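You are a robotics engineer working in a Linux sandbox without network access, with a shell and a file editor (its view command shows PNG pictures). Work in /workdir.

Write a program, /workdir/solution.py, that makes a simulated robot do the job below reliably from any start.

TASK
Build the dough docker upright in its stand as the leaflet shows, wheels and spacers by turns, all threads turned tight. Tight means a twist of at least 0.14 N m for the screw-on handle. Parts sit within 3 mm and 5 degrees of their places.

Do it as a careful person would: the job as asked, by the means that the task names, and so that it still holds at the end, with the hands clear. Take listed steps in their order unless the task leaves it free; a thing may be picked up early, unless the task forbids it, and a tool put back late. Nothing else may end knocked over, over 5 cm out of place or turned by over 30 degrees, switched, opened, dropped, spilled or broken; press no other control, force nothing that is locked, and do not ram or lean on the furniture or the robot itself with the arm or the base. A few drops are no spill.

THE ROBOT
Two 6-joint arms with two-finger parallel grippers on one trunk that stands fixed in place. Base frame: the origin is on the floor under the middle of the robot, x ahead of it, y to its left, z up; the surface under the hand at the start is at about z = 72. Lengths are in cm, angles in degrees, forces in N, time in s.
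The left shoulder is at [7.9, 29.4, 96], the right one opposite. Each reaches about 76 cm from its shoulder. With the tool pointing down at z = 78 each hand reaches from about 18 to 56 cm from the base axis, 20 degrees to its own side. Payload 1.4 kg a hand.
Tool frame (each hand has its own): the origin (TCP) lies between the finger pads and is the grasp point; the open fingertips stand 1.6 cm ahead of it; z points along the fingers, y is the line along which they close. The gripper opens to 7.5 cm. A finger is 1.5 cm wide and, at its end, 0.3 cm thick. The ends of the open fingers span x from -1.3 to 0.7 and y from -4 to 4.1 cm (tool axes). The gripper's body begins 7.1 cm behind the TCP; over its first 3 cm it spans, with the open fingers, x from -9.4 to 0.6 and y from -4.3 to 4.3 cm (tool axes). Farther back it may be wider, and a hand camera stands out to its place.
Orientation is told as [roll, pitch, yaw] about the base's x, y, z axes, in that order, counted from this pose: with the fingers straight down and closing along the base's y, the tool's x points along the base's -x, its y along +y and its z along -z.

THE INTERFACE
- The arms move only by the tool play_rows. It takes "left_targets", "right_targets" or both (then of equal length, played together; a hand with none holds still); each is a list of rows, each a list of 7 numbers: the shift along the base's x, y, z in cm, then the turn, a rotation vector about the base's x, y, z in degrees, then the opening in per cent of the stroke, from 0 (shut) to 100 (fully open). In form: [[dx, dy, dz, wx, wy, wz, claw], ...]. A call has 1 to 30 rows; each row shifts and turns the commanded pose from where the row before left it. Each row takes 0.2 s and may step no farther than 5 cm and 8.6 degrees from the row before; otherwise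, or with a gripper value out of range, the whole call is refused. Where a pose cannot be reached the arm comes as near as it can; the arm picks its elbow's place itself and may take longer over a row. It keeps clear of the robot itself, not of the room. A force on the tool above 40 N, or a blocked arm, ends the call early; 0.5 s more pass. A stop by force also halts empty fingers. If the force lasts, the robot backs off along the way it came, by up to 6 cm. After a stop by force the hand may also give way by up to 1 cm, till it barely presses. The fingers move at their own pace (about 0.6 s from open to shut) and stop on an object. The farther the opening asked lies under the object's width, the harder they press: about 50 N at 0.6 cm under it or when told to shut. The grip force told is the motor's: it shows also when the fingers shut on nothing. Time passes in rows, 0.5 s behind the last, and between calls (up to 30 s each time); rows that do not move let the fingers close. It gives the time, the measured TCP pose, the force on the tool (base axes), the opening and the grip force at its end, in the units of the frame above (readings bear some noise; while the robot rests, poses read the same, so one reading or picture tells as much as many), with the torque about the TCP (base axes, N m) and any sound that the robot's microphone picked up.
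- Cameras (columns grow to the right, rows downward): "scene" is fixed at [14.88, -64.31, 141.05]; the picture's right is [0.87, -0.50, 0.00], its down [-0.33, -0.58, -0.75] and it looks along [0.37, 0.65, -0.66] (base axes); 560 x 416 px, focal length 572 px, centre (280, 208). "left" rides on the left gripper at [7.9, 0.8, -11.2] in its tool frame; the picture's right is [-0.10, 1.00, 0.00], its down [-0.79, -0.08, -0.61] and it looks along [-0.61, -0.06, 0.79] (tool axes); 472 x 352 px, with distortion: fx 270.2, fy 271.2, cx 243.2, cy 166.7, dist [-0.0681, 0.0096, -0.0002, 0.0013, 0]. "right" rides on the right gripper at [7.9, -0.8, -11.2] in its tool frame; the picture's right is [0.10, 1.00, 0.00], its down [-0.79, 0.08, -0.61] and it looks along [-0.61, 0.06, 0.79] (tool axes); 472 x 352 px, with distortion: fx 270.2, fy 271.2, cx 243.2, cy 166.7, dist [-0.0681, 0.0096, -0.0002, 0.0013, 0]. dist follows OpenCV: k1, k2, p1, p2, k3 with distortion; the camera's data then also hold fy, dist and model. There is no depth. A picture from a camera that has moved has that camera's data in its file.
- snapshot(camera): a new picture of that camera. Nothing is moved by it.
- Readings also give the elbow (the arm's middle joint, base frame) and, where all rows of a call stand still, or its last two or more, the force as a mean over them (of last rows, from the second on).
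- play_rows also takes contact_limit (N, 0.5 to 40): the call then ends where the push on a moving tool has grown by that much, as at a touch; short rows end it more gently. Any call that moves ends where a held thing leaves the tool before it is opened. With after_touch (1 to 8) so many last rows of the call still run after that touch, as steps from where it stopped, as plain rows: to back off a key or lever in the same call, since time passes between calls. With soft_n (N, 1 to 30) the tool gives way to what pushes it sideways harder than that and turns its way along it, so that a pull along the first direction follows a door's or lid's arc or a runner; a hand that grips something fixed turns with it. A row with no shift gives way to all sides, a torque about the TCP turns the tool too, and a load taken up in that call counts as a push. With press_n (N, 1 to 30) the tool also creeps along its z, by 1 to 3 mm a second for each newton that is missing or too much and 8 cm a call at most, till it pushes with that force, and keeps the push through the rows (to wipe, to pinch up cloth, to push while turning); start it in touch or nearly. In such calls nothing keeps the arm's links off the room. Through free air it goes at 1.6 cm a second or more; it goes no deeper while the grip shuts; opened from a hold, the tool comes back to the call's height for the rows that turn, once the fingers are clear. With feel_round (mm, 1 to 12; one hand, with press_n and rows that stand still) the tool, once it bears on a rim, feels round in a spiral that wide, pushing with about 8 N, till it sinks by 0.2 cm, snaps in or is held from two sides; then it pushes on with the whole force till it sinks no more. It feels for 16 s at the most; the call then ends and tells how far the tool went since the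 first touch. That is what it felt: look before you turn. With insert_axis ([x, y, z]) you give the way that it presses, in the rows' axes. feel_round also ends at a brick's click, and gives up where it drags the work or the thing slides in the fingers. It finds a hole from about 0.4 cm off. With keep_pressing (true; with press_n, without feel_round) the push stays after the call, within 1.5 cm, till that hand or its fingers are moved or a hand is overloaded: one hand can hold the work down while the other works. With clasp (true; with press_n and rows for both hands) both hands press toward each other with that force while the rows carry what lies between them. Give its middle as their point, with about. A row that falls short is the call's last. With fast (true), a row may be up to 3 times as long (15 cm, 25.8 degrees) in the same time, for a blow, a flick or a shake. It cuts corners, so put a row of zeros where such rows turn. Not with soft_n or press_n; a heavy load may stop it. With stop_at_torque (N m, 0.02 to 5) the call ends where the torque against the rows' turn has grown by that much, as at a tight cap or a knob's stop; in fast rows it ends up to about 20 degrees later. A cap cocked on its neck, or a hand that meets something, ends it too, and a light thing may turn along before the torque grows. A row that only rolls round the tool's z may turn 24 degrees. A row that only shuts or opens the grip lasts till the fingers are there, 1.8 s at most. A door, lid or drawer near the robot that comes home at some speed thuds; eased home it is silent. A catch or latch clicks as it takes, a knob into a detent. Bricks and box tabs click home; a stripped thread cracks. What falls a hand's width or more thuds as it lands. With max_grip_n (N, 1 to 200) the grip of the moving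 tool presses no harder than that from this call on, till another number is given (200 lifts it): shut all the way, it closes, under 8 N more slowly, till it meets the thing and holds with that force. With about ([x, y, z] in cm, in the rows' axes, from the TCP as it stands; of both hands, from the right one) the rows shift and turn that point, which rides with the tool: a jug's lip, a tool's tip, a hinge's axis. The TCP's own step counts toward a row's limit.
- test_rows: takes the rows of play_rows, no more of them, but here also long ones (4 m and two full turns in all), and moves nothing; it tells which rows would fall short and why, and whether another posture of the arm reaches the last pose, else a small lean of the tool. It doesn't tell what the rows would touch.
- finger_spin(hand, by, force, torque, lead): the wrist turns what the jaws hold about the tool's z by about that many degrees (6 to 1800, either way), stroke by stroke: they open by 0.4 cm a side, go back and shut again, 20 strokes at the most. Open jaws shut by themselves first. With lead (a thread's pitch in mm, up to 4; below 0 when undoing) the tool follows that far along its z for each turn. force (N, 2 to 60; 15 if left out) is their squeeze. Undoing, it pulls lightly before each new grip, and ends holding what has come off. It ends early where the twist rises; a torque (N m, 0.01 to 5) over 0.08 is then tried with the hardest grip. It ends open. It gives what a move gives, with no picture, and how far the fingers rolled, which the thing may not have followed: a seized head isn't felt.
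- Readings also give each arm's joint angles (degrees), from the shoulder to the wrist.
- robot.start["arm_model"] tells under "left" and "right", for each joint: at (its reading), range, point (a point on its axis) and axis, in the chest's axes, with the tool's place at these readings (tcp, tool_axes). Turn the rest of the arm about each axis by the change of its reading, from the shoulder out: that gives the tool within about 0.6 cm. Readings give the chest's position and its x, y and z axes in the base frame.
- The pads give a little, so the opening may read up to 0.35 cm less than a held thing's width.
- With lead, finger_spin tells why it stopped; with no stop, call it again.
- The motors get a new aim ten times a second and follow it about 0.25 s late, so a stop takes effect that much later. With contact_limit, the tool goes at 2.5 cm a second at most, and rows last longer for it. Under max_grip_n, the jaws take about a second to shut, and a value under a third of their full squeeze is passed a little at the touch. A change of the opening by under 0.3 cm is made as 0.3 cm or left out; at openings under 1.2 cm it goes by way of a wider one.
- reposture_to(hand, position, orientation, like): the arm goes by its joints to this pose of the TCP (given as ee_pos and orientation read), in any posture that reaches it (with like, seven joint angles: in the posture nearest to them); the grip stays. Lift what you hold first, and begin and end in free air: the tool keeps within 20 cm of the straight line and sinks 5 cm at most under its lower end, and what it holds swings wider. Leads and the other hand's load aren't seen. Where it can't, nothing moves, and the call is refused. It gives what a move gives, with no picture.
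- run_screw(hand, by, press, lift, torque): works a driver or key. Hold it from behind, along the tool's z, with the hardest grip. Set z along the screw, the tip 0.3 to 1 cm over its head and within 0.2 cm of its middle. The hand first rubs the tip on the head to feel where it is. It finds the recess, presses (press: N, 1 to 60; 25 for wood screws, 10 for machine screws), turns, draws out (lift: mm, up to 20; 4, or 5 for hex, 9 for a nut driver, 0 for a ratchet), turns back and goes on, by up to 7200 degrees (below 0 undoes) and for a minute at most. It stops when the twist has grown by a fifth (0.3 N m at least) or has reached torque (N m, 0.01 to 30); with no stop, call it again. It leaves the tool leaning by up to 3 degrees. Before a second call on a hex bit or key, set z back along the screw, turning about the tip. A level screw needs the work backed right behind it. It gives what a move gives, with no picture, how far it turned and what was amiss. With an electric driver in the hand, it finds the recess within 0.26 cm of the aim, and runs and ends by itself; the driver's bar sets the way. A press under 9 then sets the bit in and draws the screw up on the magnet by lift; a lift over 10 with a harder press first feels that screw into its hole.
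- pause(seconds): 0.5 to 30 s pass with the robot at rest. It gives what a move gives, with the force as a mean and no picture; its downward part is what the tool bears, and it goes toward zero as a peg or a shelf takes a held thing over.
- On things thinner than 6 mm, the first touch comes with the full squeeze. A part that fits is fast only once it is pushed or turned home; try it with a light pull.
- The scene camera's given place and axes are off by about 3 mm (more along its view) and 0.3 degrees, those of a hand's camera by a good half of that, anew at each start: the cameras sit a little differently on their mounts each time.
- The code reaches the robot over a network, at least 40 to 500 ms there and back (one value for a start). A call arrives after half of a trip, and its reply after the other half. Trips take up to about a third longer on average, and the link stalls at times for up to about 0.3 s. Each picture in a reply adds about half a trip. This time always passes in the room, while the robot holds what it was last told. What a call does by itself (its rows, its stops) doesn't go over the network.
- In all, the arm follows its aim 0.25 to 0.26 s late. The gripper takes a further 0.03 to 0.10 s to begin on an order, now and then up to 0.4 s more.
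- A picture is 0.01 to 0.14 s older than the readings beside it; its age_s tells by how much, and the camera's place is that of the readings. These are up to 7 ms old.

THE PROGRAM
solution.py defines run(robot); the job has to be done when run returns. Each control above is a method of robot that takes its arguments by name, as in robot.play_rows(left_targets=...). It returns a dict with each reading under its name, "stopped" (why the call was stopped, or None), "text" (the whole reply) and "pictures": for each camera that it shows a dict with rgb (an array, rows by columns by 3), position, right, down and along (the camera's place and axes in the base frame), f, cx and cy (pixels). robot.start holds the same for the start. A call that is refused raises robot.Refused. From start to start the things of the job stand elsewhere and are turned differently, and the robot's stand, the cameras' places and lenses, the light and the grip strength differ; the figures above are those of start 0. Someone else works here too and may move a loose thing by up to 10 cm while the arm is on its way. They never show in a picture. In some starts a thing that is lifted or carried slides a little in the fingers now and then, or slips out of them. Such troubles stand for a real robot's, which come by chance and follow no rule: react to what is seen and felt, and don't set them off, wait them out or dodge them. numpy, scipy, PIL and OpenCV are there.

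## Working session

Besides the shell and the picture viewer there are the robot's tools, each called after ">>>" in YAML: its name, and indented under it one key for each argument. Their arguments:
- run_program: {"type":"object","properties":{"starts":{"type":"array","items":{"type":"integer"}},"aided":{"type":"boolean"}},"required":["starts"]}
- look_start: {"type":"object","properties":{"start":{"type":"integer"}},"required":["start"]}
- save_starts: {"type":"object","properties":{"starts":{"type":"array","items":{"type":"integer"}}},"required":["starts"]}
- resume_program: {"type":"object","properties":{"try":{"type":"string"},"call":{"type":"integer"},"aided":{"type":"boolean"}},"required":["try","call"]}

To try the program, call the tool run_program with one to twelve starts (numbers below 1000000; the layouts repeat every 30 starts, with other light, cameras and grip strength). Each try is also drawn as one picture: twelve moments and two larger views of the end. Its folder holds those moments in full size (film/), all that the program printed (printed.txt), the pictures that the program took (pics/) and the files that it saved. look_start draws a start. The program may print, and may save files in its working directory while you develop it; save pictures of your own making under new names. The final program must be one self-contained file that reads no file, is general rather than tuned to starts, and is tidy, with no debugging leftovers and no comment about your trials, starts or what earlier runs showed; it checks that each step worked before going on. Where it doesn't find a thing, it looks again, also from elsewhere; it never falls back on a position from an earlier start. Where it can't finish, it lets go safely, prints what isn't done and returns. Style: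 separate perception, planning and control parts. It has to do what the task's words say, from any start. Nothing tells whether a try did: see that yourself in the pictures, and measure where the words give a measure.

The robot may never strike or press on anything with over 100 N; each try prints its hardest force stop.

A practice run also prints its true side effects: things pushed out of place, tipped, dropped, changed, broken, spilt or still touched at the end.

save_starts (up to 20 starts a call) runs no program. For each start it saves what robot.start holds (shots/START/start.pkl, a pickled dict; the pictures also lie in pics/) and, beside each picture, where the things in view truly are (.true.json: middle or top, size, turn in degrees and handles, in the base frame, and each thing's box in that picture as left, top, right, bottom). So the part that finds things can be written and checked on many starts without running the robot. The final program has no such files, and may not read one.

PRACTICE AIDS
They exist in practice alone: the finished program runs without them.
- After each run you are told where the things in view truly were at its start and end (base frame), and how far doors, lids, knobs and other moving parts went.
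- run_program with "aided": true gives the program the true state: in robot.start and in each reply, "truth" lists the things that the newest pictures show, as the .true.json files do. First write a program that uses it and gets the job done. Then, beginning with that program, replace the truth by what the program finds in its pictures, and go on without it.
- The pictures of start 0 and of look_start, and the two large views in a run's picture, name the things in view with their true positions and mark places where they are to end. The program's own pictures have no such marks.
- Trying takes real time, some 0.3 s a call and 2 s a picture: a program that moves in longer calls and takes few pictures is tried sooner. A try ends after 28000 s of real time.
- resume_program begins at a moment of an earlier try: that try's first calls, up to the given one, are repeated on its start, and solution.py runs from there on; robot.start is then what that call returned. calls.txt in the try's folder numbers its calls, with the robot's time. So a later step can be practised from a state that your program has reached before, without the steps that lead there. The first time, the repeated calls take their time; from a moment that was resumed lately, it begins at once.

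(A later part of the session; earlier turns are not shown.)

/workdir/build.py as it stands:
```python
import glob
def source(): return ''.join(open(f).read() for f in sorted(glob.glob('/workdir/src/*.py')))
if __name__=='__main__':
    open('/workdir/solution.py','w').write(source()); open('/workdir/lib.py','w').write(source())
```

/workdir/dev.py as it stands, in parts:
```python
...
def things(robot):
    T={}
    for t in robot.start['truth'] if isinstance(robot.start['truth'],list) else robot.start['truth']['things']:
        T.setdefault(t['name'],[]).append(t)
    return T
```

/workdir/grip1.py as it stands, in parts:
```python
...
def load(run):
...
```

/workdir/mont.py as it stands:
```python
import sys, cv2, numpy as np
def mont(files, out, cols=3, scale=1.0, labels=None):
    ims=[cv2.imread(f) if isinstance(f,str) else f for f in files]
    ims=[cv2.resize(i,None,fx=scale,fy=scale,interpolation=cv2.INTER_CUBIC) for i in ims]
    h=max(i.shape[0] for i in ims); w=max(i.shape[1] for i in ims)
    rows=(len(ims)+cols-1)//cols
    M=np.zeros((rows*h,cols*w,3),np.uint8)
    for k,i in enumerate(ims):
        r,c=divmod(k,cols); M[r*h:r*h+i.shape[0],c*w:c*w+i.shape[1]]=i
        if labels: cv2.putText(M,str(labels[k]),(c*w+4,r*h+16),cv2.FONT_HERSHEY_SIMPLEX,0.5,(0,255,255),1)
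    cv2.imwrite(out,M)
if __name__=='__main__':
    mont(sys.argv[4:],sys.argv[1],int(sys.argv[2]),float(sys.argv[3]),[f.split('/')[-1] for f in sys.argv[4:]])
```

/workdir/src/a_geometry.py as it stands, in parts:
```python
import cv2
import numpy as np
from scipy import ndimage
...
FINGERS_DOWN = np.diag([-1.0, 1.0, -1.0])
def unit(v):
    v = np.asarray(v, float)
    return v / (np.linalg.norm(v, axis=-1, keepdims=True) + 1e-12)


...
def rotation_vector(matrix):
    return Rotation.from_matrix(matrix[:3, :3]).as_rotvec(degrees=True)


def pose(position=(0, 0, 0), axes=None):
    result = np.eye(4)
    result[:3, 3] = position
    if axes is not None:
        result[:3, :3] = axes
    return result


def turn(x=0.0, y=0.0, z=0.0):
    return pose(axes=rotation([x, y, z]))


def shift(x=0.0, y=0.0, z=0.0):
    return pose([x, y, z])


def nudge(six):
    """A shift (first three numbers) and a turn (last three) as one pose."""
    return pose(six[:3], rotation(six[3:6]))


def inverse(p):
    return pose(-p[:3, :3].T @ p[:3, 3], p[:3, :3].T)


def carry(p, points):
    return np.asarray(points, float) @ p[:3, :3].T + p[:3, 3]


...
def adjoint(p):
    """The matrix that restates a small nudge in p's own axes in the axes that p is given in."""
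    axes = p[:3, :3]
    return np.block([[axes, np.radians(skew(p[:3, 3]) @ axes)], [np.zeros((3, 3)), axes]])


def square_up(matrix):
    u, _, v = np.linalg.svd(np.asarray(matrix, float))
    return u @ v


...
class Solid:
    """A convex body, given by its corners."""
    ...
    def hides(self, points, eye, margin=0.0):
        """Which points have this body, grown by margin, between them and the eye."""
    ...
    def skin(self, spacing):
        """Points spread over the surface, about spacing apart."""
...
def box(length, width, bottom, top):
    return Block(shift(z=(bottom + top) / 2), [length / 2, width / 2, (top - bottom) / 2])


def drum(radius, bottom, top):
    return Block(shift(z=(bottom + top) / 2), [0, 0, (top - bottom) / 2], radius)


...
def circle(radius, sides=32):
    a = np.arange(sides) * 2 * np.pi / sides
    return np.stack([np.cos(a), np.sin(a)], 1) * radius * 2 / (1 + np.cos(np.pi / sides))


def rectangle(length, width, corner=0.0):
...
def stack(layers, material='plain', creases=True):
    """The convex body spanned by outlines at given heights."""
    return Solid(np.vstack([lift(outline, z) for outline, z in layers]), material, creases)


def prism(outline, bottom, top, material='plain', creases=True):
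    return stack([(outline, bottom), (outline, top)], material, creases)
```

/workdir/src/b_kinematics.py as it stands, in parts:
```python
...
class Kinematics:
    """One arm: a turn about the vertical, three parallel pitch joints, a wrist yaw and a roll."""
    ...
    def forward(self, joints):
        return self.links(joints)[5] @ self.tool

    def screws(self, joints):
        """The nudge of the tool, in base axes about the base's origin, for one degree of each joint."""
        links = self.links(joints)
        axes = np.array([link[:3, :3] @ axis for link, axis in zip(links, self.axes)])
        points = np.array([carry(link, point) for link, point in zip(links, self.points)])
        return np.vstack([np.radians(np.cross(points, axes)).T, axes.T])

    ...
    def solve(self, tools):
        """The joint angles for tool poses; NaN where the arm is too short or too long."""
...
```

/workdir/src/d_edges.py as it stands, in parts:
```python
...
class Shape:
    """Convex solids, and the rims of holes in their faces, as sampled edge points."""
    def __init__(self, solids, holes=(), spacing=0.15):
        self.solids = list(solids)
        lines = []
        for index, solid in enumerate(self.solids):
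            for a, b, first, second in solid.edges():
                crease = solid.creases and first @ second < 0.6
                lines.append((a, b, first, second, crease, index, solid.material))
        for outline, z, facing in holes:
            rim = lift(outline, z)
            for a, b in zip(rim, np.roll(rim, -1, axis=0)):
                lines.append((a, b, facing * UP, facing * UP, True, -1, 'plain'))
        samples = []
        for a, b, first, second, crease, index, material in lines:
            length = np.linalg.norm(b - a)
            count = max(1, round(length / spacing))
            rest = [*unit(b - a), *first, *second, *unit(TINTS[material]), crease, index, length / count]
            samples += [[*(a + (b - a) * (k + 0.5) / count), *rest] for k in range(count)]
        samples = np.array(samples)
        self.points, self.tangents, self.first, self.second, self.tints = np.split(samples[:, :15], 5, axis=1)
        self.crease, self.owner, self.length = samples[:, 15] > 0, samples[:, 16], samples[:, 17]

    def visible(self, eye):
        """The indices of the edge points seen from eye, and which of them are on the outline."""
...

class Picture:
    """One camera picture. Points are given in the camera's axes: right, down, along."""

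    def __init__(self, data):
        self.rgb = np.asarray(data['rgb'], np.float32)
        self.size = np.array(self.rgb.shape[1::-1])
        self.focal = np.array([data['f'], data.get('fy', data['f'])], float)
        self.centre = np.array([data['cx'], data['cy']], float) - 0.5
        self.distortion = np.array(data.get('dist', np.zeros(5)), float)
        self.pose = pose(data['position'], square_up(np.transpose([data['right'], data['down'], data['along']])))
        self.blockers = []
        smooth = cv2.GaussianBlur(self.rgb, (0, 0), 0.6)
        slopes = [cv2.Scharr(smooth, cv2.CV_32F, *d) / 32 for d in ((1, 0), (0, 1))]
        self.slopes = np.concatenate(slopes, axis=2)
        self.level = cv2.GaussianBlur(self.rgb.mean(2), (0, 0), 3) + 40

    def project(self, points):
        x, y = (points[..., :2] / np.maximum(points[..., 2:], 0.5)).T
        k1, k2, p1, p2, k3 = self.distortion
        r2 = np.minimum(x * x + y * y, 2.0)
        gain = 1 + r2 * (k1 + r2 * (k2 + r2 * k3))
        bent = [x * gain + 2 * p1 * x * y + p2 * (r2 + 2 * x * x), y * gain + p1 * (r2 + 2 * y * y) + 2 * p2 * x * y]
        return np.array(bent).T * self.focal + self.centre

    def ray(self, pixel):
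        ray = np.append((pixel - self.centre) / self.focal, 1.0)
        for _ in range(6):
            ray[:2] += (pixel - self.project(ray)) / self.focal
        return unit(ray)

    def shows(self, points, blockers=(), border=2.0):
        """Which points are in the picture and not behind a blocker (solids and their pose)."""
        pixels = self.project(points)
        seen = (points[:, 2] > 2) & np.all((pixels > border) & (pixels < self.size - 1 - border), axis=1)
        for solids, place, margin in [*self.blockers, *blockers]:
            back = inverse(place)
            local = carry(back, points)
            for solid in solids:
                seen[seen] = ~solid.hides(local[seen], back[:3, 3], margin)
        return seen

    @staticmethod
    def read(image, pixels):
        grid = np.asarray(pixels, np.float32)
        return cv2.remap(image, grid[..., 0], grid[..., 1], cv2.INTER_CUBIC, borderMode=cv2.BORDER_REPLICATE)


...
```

```bash
cd /workdir && rm src/c_shapes.py && python3 - <<'E'
s=open('src/d_edges.py').read()
head=s[:s.index('class Picture:')]
head=head.replace("        self.crease, self.owner, self.length = samples[:, 15] > 0, samples[:, 16], samples[:, 17]\n",
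"        self.crease, self.owner, self.length = samples[:, 15] > 0, samples[:, 16], samples[:, 17]\n")
body='''class Picture:
    """One camera picture. Points are given in the camera's axes: right, down, along."""

    PAD = 80

    def __init__(self, data):
        self.rgb = np.asarray(data['rgb'], np.float32)
        self.size = np.array(self.rgb.shape[1::-1])
        self.focal = np.array([data['f'], data.get('fy', data['f'])], float)
        self.centre = np.array([data['cx'], data['cy']], float) - 0.5
        self.distortion = np.array(data.get('dist', np.zeros(5)), float)
        self.pose = pose(data['position'], square_up(np.transpose([data['right'], data['down'], data['along']])))
        smooth = cv2.GaussianBlur(self.rgb, (0, 0), 0.6)
        self.slopes = [cv2.Scharr(smooth, cv2.CV_32F, *d) / 32 for d in ((1, 0), (0, 1))]
        self.level = cv2.GaussianBlur(self.rgb.mean(2), (0, 0), 3) + 40
        self.fields = {}

    def project(self, points):
        x, y = np.moveaxis(points[..., :2] / np.maximum(points[..., 2:], 0.5), -1, 0)
        k1, k2, p1, p2, k3 = self.distortion
        r2 = np.minimum(x * x + y * y, 2.0)
        gain = 1 + r2 * (k1 + r2 * (k2 + r2 * k3))
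        bent = [x * gain + 2 * p1 * x * y + p2 * (r2 + 2 * x * x), y * gain + p1 * (r2 + 2 * y * y) + 2 * p2 * x * y]
        return np.stack(bent, axis=-1) * self.focal + self.centre

    def flow(self, place, points):
        """How the pixels of a shape's points move for each of the six ways to nudge the shape."""
        moved = np.array([carry(place @ nudge(1e-3 * way), points) for way in np.eye(6)])
        return np.moveaxis(self.project(moved) - self.project(carry(place, points)), 0, -1) / 1e-3

    def ray(self, pixel):
        ray = np.append((pixel - self.centre) / self.focal, 1.0)
        for _ in range(6):
            ray[:2] += (pixel - self.project(ray)) / self.focal
        return unit(ray)

    def shows(self, points, blockers=(), border=2.0):
        """Which points are in the picture and not behind a blocker (solids, their place, a margin)."""
        pixels = self.project(points)
        seen = (points[:, 2] > 2) & np.all((pixels > border) & (pixels < self.size - 1 - border), axis=1)
        for solids, place, margin in blockers:
            back = inverse(place)
            local, eye = carry(back, points), back[:3, 3]
            rays = unit(local - eye)
            for solid in solids:
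                toward = solid.middle - eye
                near = seen & (toward @ toward - (rays @ toward) ** 2 < (solid.radius + 2 * margin) ** 2)
                if near.any():
                    seen[near] = ~solid.hides(local[near], eye, margin)
        return seen

    @staticmethod
    def read(image, pixels):
        grid = np.asarray(pixels, np.float32)
        return cv2.remap(image, grid[..., 0], grid[..., 1], cv2.INTER_CUBIC, borderMode=cv2.BORDER_REPLICATE)

    def field(self, sector, tint):
        """The edge quality everywhere for one of 16 normals, a little widened, less its local mean."""
        key = (sector if any(tint) else sector % 8, tint)
        if key not in self.fields:
            normal = np.float32([np.cos(sector * np.pi / 8), np.sin(sector * np.pi / 8)])
            quality = cv2.GaussianBlur(edge_quality(*self.slopes, self.level, normal, np.float32(tint))[0], (0, 0), 0.8)
            self.fields[key] = np.pad(quality - 0.5 * cv2.blur(quality, (15, 15)), self.PAD)
        return self.fields[key]


def edge_quality(right, down, level, normals, tints):
    """How much colour slopes look like an edge with this outward normal, and their size across it."""
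    across = right * normals[..., :1] + down * normals[..., 1:]
    ones = np.ones(3, np.float32)
    power = (across * across) @ ones
    size = np.sqrt(power) + 1e-6
    aligned = power / ((right * right + down * down) @ ones + 1e-6)
    contrast = power / (power + (0.04 * level) ** 2)
    polarity = 1 - 0.7 * np.clip(4 * ((across * tints) @ ones) / size, 0, 1)
    return contrast * aligned ** 2 * polarity, size


class Outline:
    """The edges of a shape as they appear in a picture from a given place (shape to camera)."""

    def __init__(self, picture, shape, place, blockers=(), most=400):
        index, outer = shape.visible(inverse(place)[:3, 3])
        seen = picture.shows(carry(place, shape.points[index]), blockers)
        self.share = shape.length[index[seen]].sum() / (shape.length[index].sum() + 1e-9)
        step = max(1, int(np.ceil(seen.sum() / most)))
        index, outer = index[seen][::step], outer[seen][::step]
        self.picture, self.points, self.owner = picture, shape.points[index], shape.owner[index]
        self.pixels = picture.project(carry(place, self.points))
        along = picture.project(carry(place, self.points + 0.01 * shape.tangents[index])) - self.pixels
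        outward = shape.first[index] + shape.second[index]
        outward = picture.project(carry(place, self.points + 0.01 * outward)) - self.pixels
        normals = unit(along[:, ::-1] * [1, -1])
        self.normals = normals * np.where((normals * outward).sum(1, keepdims=True) < 0, -1, 1)
        self.tints = shape.tints[index] * outer[:, None]
        self.weights = np.minimum(np.linalg.norm(along, axis=1) * 100 * shape.length[index] * step, 3.0)
        self.length = float(self.weights.sum())

    def find_edges(self, reach):
        """Along each normal: the offsets of the edges in the picture, and their quality."""
        offsets = np.arange(-np.ceil(reach) - 0.5, np.ceil(reach) + 0.75, 0.5)
        pixels = self.pixels[:, None] + offsets[:, None] * self.normals[:, None]
        right, down, level = (Picture.read(image, pixels) for image in (*self.picture.slopes, self.picture.level))
        quality, size = edge_quality(right, down, level, self.normals[:, None], self.tints[:, None])
        before, here, after = size[:, :-2], size[:, 1:-1], size[:, 2:]
        peak = (here >= before) & (here > after)
        fine = 0.25 * (after - before) / np.maximum(2 * here - before - after, 1e-6)
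        strongest = ndimage.maximum_filter1d(here, 13, axis=1)
        return offsets[1:-1] + np.clip(fine, -0.25, 0.25), quality[:, 1:-1] * peak * np.sqrt(here / strongest)

    def support(self):
        """The share of the outline that lies on edges of the picture."""
        if not self.length:
            return 0.0
        offsets, quality = self.find_edges(3)
        met = (np.minimum(1.6 * quality, 1) * np.exp(-0.5 * (offsets / 0.9) ** 2)).max(axis=1)
        return float(met @ self.weights / self.length)

    def slide(self, reach):
        """The mean edge quality under the outline for each shift of up to reach pixels."""
        total = np.zeros((2 * reach + 1,) * 2, np.float32)
        corners = np.round(self.pixels).astype(int) + Picture.PAD - reach
        sectors = np.round(np.arctan2(self.normals[:, 1], self.normals[:, 0]) * 8 / np.pi).astype(int) % 16
        for (x, y), sector, tint, weight in zip(corners, sectors, self.tints, self.weights):
            total += weight * self.picture.field(sector, tuple(tint))[y:y + len(total), x:x + len(total)]
        return total / (self.length + 1e-9)


class Match:
    """A shape laid on its edges in a picture, from an expected place and that place's covariance.

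    nudge: how the shape lies off the expected place. covariance: what doubt is left about that.
    support: the share of its outline that the picture bears out. surprise: how unlikely the nudge was.
    """

    SHORTEST = 25

    def __init__(self, picture, shape, place, covariance, blockers=()):
        self.picture, self.shape, self.place, self.blockers = picture, shape, place, blockers
        self.prior, self.stiffness = covariance, np.linalg.inv(covariance)
        self.nudge, self.covariance, self.support, self.surprise = np.zeros(6), covariance, 0.0, 0.0
        self.outline = self.outline_at(self.nudge)
        best = -1.0
        for start in self.starts() if self.outline.length >= self.SHORTEST else ():
            six, left, outline = self.refine(start)
            support, surprise = outline.support(), six @ self.stiffness @ six
            if outline.length >= self.SHORTEST and support - 0.004 * surprise > best:
                best = support - 0.004 * surprise
                self.nudge, self.covariance, self.outline = six, left, outline
                self.support, self.surprise = support, surprise

    def outline_at(self, six, most=400):
        return Outline(self.picture, self.shape, self.place @ nudge(six), self.blockers, most)

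    def starts(self):
        """The likeliest nudges from a coarse search over shifts and the two main changes of outline."""
        flow = self.picture.flow(self.place, self.outline.points)
        slope = flow.mean(0)
        scatter = slope @ self.prior @ slope.T
        gain = self.prior @ slope.T @ np.linalg.inv(scatter)
        reach = min(Picture.PAD, int(3.5 * np.sqrt(np.linalg.eigvalsh(scatter)[-1])) + 1)
        root = (np.eye(6) - gain @ slope) @ np.linalg.cholesky(self.prior)
        across = np.einsum('ni,nij->nj', self.outline.normals, flow) @ root
        _, sizes, ways = np.linalg.svd(across / np.sqrt(len(across)), full_matrices=False)
        counts = np.minimum(sizes[:2] * 1.1, [4, 2]).astype(int)
        if reach <= 4 and not counts.any():
            return [np.zeros(6)]
        shifts = np.stack(np.meshgrid(*[np.arange(-reach, reach + 1)] * 2), axis=-1)
        unlikely = ((shifts @ np.linalg.inv(scatter + np.eye(2))) * shifts).sum(-1)
        found = []
        for steps in itertools.product(*(np.arange(-n, n + 1) * 2.5 / (n + 0.5) for n in counts)):
            six = root @ (steps @ ways[:2])
            outline = self.outline_at(six, 120)
            scores = outline.slide(reach) * min(1.0, 1.5 * outline.length / self.outline_at(np.zeros(6), 120).length)
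            scores -= 0.004 * (unlikely + np.square(steps).sum())
            for at in map(tuple, np.argwhere(scores >= np.maximum(ndimage.maximum_filter(scores, 7), 0.7 * scores.max()))):
                found.append((scores[at], six + gain @ shifts[at]))
        found.sort(key=lambda entry: -entry[0])
        return [six for score, six in found[:3] if score >= 0.7 * found[0][0]]

    def refine(self, six):
        normal = self.stiffness
        for width in (2.5, 1.8, 1.2, 0.8, 0.6, 0.6):
            outline = self.outline_at(six)
            if outline.length < self.SHORTEST:
                break
            targets, quality = outline.find_edges(2.5 * width + 1)
            slope = np.einsum('ni,nij->nj', outline.normals, self.picture.flow(self.place @ nudge(six), outline.points))
            weights, step = outline.weights / (4 * width ** 2), np.zeros(6)
            for _ in range(6):
                share = quality * np.exp(-0.5 * ((targets - (slope @ step)[:, None]) / width) ** 2)
                share /= share.sum(1, keepdims=True) + 0.15
                normal = (slope.T * (weights * share.sum(1))) @ slope + self.stiffness
                step = np.linalg.solve(normal, slope.T @ (weights * (share * targets).sum(1)) - self.stiffness @ six)
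            six = nudge_of(nudge(six) @ nudge(step))
        return six, np.linalg.inv(normal), self.outline_at(six)
'''
body=body.replace('''            scores = outline.slide(reach) * min(1.0, 1.5 * outline.length / self.outline_at(np.zeros(6), 120).length)
''','''            scores = outline.slide(reach) * min(1.0, 1.5 * outline.share / self.outline.share)
''')
open('src/d_edges.py','w').write(head+body)
s=open('src/a_geometry.py').read()
s=s.replace('''def inverse(p):''','''def nudge_of(p):
    return np.append(p[:3, 3], rotation_vector(p))


def inverse(p):''').replace('import cv2\n','import functools\nimport itertools\n\nimport cv2\n')
open('src/a_geometry.py','w').write(s)
E
cat > src/e_models.py <<'E'


# ======================================================================================
# Perception, part 2: what the things and the grippers look like.
# ======================================================================================

TABLE = 72.0
BOARD_HEIGHT = 1.0
SOCKET_TOP, SOCKET_FLOOR = 5.2, 1.1
SEAT, SHOULDER, TIP = 7.4, 20.5, 21.75
HANDLE_LENGTH = 7.4
WHEEL_HEIGHT, SPACER_HEIGHT = 1.8, 1.0


class Model:
    """A kind of thing: its shape for the eyes and its blocks for the planner."""

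    def __init__(self, kind, shape, blocks=(), height=0.0, width=0.0):
        self.kind, self.shape, self.blocks, self.height, self.width = kind, shape, list(blocks), height, width


def stand_model():
    solids = [prism(rectangle(16, 12), 0, SOCKET_FLOOR, 'blue'), prism(rectangle(4.3, 4.3), SOCKET_FLOOR, SOCKET_TOP)]
    shape = Shape(solids, [(rectangle(2.5, 2.5), SOCKET_TOP, 1)], spacing=0.25)
    return Model('stand', shape, [box(16, 12, 0, SOCKET_FLOOR), box(4.3, 4.3, 0, SOCKET_TOP)])


def board_model():
    shape = Shape([prism(rectangle(32, 27), 0, BOARD_HEIGHT, 'dark', creases=False)], spacing=0.4)
    return Model('board', shape, [box(32, 27, 0, BOARD_HEIGHT)])


def wheel_model():
    half = WHEEL_HEIGHT / 2
    spike = stack([(circle(0.27, 8), 1.47), (circle(0.16, 8), 2.73)], 'white', creases=False)
    spikes = [spike.moved(turn(z=18 * k) @ shift(z=-0.505 * (-1) ** k) @ turn(y=90)) for k in range(20)]
    holes = [(circle(0.54), side * half, side) for side in (1, -1)]
    shape = Shape([prism(circle(1.52), -half, half, 'white'), *spikes], holes, spacing=0.2)
    return Model('wheel', shape, [drum(2.75, -half, half)], WHEEL_HEIGHT, 5.4)


def spacer_model():
    half = SPACER_HEIGHT / 2
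    shape = Shape([prism(circle(1.2), -half, half, 'red')], [(circle(0.54), side * half, side) for side in (1, -1)])
    return Model('spacer', shape, [drum(1.2, -half, half)], SPACER_HEIGHT, 2.4)


def spindle_model():
    solids = [prism(rectangle(2.4, 2.4, 0.3), 0, SEAT - 0.35, 'wood', creases=False), prism(circle(1.15), SEAT - 0.35, SEAT),
              prism(circle(0.5), SEAT, SHOULDER), prism(circle(0.4), SHOULDER, TIP, 'white')]
    return Model('spindle', Shape(solids, spacing=0.2), [box(2.4, 2.4, 0, SEAT), drum(0.8, SEAT, TIP)], TIP, 1.0)


def handle_model():
    solids = [prism(rectangle(2.4, 2.4, 0.3), 1.45, HANDLE_LENGTH, 'wood', creases=False), prism(circle(1.12), 0, 1.45)]
    return Model('handle', Shape(solids, [(circle(0.43), 0, -1)]), [box(2.4, 2.4, 0, HANDLE_LENGTH)], HANDLE_LENGTH, 2.4)


STAND, BOARD, WHEEL, SPACER = stand_model(), board_model(), wheel_model(), spacer_model()
SPINDLE, HANDLE = spindle_model(), handle_model()


def loft(*layers):
    """The convex body spanned by rectangles, each given as z, least and most x, least and most y."""
    return Solid([[x, y, z] for z, x0, x1, y0, y1 in layers for x in (x0, x1) for y in (y0, y1)])


class Gripper:
    """The gripper of one hand at one opening, in tool axes."""

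    FINGER = [loft((1.6, -0.55, 0.6, 0, 0.3), (-1.0, -2.2, 0.65, 0, 1.0), (-3.2, -4.3, 0.65, 0, 1.5), (-5.4, -4.3, 0.65, 0, 2.5)),
              loft((-3.2, -4.3, -4, 0, 1.5), (-5.2, -9.4, -4, 0, 2.4), (-7.2, -9.4, 0.65, 0, 2.5), (-5.4, -4, 0.65, 0, 2.5))]
    CORNER = np.array([0.6, 0.0, 1.6])

    def __init__(self, hand, opening):
        y = 0.8 if hand == 'left' else -0.8
        sides = [pose([0, side * opening / 2, 0], np.diag([1, side, 1])) for side in (1, -1)]
        self.fingers = [solid.moved(side) for solid in self.FINGER for side in sides]
        self.body = [loft((-5.7, -9.4, 0.6, -4, 4), (-7.1, -9.4, 0.6, -4.6, 4.6), (-10.1, -9.4, 0.6, -4.6, 4.6)),
                     prism(circle(3.0, 12) + [-4.4, 0], -19, -10),
                     loft((-11.3, -2, 8, y - 0.7, y + 0.7), (-14, -2, 8, y - 0.7, y + 0.7)),
                     loft((-10.6, 7, 10.6, y - 1.3, y + 1.3), (-14.2, 7, 10.6, y - 1.3, y + 1.3))]
        self.finger_skin = np.vstack([solid.skin(0.9 if k < 2 else 1.8) for k, solid in enumerate(self.fingers)])
        self.body_skin = np.vstack([solid.skin(1.6) for solid in self.body])
        self.blocks = [box(5, opening + 2, -4, 1.6).moved(shift(x=-1.8)),
                       box(10, max(opening + 5, 9.2), -10.1, -4).moved(shift(x=-4.4)),
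                       drum(3.2, -19, -10).moved(shift(x=-4.4)), box(12, 2.6, -14.2, -10.6).moved(shift(4.6, y))]


@functools.lru_cache(maxsize=None)
def gripper(hand, quarters):
    return Gripper(hand, quarters / 4)


def gripper_at(hand, opening):
    return gripper(hand, round(4 * opening))
E
cat > src/f_belief.py <<'E'


# ======================================================================================
# Perception, part 3: one estimate of where the arms truly are and where the things lie.
# ======================================================================================

class Belief:
    """A Kalman filter over the errors of the arms' joints and the poses of cameras and things.

    Each unknown has six numbers. A pose is held relative to its parent: the base (None), a
    hand or another thing. A hand's pose follows from its joint readings, a lasting offset
    for each joint, and the joints' play, which is forgotten as they move.
    """

    OFFSET = np.array([1.5, 2.5, 2.5, 3.0, 3.0, 3.0])
    PLAY = np.array([0.2, 0.25, 0.25, 0.3, 0.25, 0.25])
    PLAY_TRAVEL = 6.0

    def __init__(self, kinematics, joints):
        self.kinematics, self.joints = kinematics, dict(joints)
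        self.values, self.slots, self.parents, self.models = {}, {}, {}, {}
        self.covariance = np.zeros((0, 0))
        for hand in HANDS:
            self.put(hand + ' offset', np.zeros(6), self.OFFSET)
            self.put(hand + ' play', np.zeros(6), self.PLAY)

    def put(self, name, value, spread, parent=None, model=None):
        """Enter an unknown, or enter it anew, forgetting all that was known of it."""
        if name not in self.slots:
            self.slots[name] = slice(len(self.covariance), len(self.covariance) + 6)
            self.covariance = np.pad(self.covariance, (0, 6))
        self.values[name], self.parents[name] = value, parent
        if model:
            self.models[name] = model
        self.loosen(name, spread, keep=np.zeros(6))

    def forget(self, name):
        self.models.pop(name, None)

    def loosen(self, name, spread, keep=None):
        """Add doubt: six standard deviations or a covariance."""
        slot = self.slots[name]
        if keep is not None:
            self.covariance[slot] *= keep[:, None]
            self.covariance[:, slot] *= keep
        self.covariance[slot, slot] += spread if np.ndim(spread) == 2 else np.diag(np.square(spread))

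    def moved(self, hand, joints, travel=0.0):
        keep = np.exp(-np.maximum(np.abs(joints - self.joints[hand]), travel) / self.PLAY_TRAVEL)
        self.values[hand + ' play'] = self.values[hand + ' play'] * keep
        self.loosen(hand + ' play', self.PLAY * np.sqrt(1 - keep ** 2), keep)
        self.joints[hand] = joints

    def joint_error(self, hand):
        return self.values[hand + ' offset'] + self.values[hand + ' play']

    def true_joints(self, hand):
        return self.joints[hand] + self.joint_error(hand)

    def place(self, name):
        """The pose of a hand, camera or thing in the base frame."""
        if name is None:
            return np.eye(4)
        if name in HANDS:
            return self.kinematics[name].forward(self.true_joints(name))
        return self.place(self.parents[name]) @ self.values[name]

    def slopes(self, name):
        """How that pose is nudged, in base axes, by each of the unknowns."""
        if name is None or name in HANDS:
            slopes = np.zeros((6, len(self.covariance)))
            for part in (' offset', ' play') if name else ():
                slopes[:, self.slots[name + part]] = self.kinematics[name].screws(self.true_joints(name))
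            return slopes
        slopes = self.slopes(self.parents[name])
        slopes[:, self.slots[name]] += adjoint(self.place(name))
        return slopes

    def relative(self, name, frame):
        """The pose of one thing in the axes of another, and its slopes in the first one's own axes."""
        place = self.place(name)
        return inverse(self.place(frame)) @ place, adjoint(inverse(place)) @ (self.slopes(name) - self.slopes(frame))

    def doubt(self, name, frame, at=np.eye(4)):
        """The standard deviations of the frame at, which rides on a thing, as seen from another."""
        slopes = adjoint(inverse(at)) @ self.relative(name, frame)[1]
        return np.sqrt(np.diag(slopes @ self.covariance @ slopes.T))

    def attach(self, name, parent, frame=None, value=None):
        """Give a thing a new parent where it is now, or where value in the axes of frame is."""
        if value is not None:
            self.put(name, value, np.zeros(6), frame)
        self.values[name], slopes = self.relative(name, parent)
        change = np.eye(len(self.covariance))
        change[self.slots[name]] = slopes
        self.covariance = change @ self.covariance @ change.T
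        self.parents[name] = parent

    def correct(self, slopes, prior, six, left):
        """Take in that what has these slopes and the covariance prior lies at six, with covariance left."""
        gain = self.covariance @ slopes.T @ np.linalg.inv(prior)
        self.covariance = self.covariance - gain @ (prior - left) @ gain.T
        self.covariance = (self.covariance + self.covariance.T) / 2
        step = gain @ six
        for name, slot in self.slots.items():
            value = self.values[name]
            self.values[name] = value + step[slot] if value.ndim == 1 else value @ nudge(step[slot])

    def assume(self, name, frame, value, spread):
        """Take in that a thing lies at value in the axes of frame, within spread (its own axes)."""
        place, slopes = self.relative(name, frame)
        prior = slopes @ self.covariance @ slopes.T + 1e-8 * np.eye(6)
        gain = prior @ np.linalg.inv(prior + np.diag(np.square(spread)))
        self.correct(slopes, prior, gain @ nudge_of(inverse(place) @ value), prior - gain @ prior)
E
cat > dbg.py <<'E'
import build; exec(compile(build.source(),'lib','exec'))
import pickle, json, time
from mont import mont
np.set_printoptions(precision=2,suppress=True,linewidth=200)
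def overlay(pic,outs,scale=3,crop=True,size=None,pad=12,gamma=1.0):
    im=cv2.resize((255*(pic.rgb[:,:,::-1]/255)**gamma).astype(np.uint8),None,fx=scale,fy=scale,interpolation=cv2.INTER_CUBIC)
    P=[o.pixels for o in outs if len(o.pixels)]
    for px in P:
        for u in px: cv2.circle(im,tuple(np.round(((u+.5)*scale-.5)*16).astype(int)),12,(0,255,0),-1,cv2.LINE_AA,4)
    if crop and P:
        a=np.vstack(P); c=(a.min(0)+a.max(0))/2; s=(a.max(0)-a.min(0)).max()/2+pad
        im=cv2.getRectSubPix(im,(int(2*s*scale),)*2,tuple(float(v) for v in c*scale))
    if size: im=cv2.resize(im,(size,int(size*im.shape[0]/im.shape[1])),interpolation=cv2.INTER_AREA)
    return im
def truth_of(s):
    T={}
    for c in ['scene','left','right']:
        for t in json.load(open(f'/workdir/shots/{s%30}/pics/000_{c}.true.json'))['things']:
            T[(t['name'],tuple(t['centre']))]=t
    o={}
    for (n,c),t in T.items(): o.setdefault(n,[]).append(t)
    return o
def start_of(s): return pickle.load(open(f'/workdir/shots/{s}/start.pkl','rb'))
def read_pose(r,h): return pose(r[h+'_ee_pos'],Rotation.from_euler('xyz',r[h+'_orientation'],degrees=True).as_matrix()@FINGERS_DOWN)
E
python3 - <<'E'
from dbg import *
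rng=np.random.default_rng(0)
for s in(0,3,7,25):
  S=start_of(s)
  for h in HANDS:
    K=Kinematics(S['arm_model'][h],S['chest position'])
    q=rng.uniform(K.range[:,0]*.9+K.range[:,1]*.1,K.range[:,0]*.1+K.range[:,1]*.9,(2000,6)); q[:,1]=rng.uniform(0,70,2000); q[:,2]=rng.uniform(20,110,2000)
    T=K.forward(q); t=time.time(); r=K.solve(T); dt=time.time()-t
    e=np.abs(r-q).max(1); E=np.linalg.norm((K.forward(r)-T)[:,:3,3],axis=1)
    print(s,h,np.nanpercentile(e,[50,90,99]),np.nanpercentile(E,[50,90,99])*10,np.isnan(e).sum(),round(dt,3),K.solve(read_pose(S,h))-np.array(S[h+'_joint angles'])[JOINTS])
g=gripper_at('left',7.5); print(len(g.finger_skin),len(g.body_skin))
E
```

```text
0 left [0.01 0.03 0.08] [0.03 0.05 0.06] 0 0.003 [-0.03 -0.03  0.06 -0.08 -0.02 -0.04]
0 right [180.   204.75 236.35] [0.02 0.02 0.02] 740 0.003 [-180.04 -110.81  -14.25 -233.53    1.38 -179.94]
3 left [0.   0.01 0.02] [0.01 0.01 0.01] 0 0.003 [ 0.02  0.06  0.01  0.02 -0.01  0.02]
3 right [180.   204.59 235.64] [0.09 0.11 0.12] 732 0.003 [-180.   -107.65  -12.16 -238.45    1.37 -179.9 ]
7 left [0.01 0.02 0.08] [0.02 0.04 0.05] 0 0.003 [ 0.05  0.04 -0.08 -0.01  0.01  0.06]
7 right [180.   205.48 237.04] [0.02 0.03 0.03] 725 0.003 [-180.09  -86.11  -11.08 -261.31    1.43 -180.09]
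25 left [0.   0.01 0.03] [0.03 0.04 0.04] 0 0.003 [-0.04  0.14 -0.16  0.15 -0.01 -0.05]
25 right [180.01 203.7  237.67] [0.14 0.15 0.16] 715 0.003 [-180.01  -99.13  -12.43 -246.74    1.16 -179.91]
326 310
```

```bash
cd /workdir && python3 - <<'E'
from dbg import *
import pprint
S=start_of(3); pprint.pprint(S['arm_model']['right'],width=200,compact=True)
E
```

```text
{'at': [17.7, 15.93, 0.0, 94.58, 68.63, 89.32, 17.65],
 'axis': [[0.0, 0.0, 1.0], [-0.3041, 0.9526, 0.0], [0.0, 0.0, 0.0], [-0.3041, 0.9526, 0.0], [-0.3041, 0.9526, 0.0], [-0.9525, -0.304, -0.0151], [0.0108, 0.0158, -0.9998]],
 'point': [[6.0, -30.0, -4.09], [7.9, -29.39, 0.0], [7.9, -29.39, 0.0], [14.81, -27.19, 25.39], [38.67, -19.57, 22.42], [42.54, -18.34, 15.08], [38.81, -19.48, 11.5]],
 'range': [[-148.0, 173.0], [-88.0, 118.0], [0.0, 0.0], [2.0, 175.0], [-88.0, 88.0], [2.0, 178.0], [-118.0, 118.0]],
 'slides': [False, False, False, False, False, False, False],
 'tcp': [34.56, -19.28, -1.65],
 'tool_axes': [[-0.9999, -0.0009, -0.0108], [-0.0011, 0.9999, 0.0158], [0.0108, 0.0158, -0.9998]]}
```

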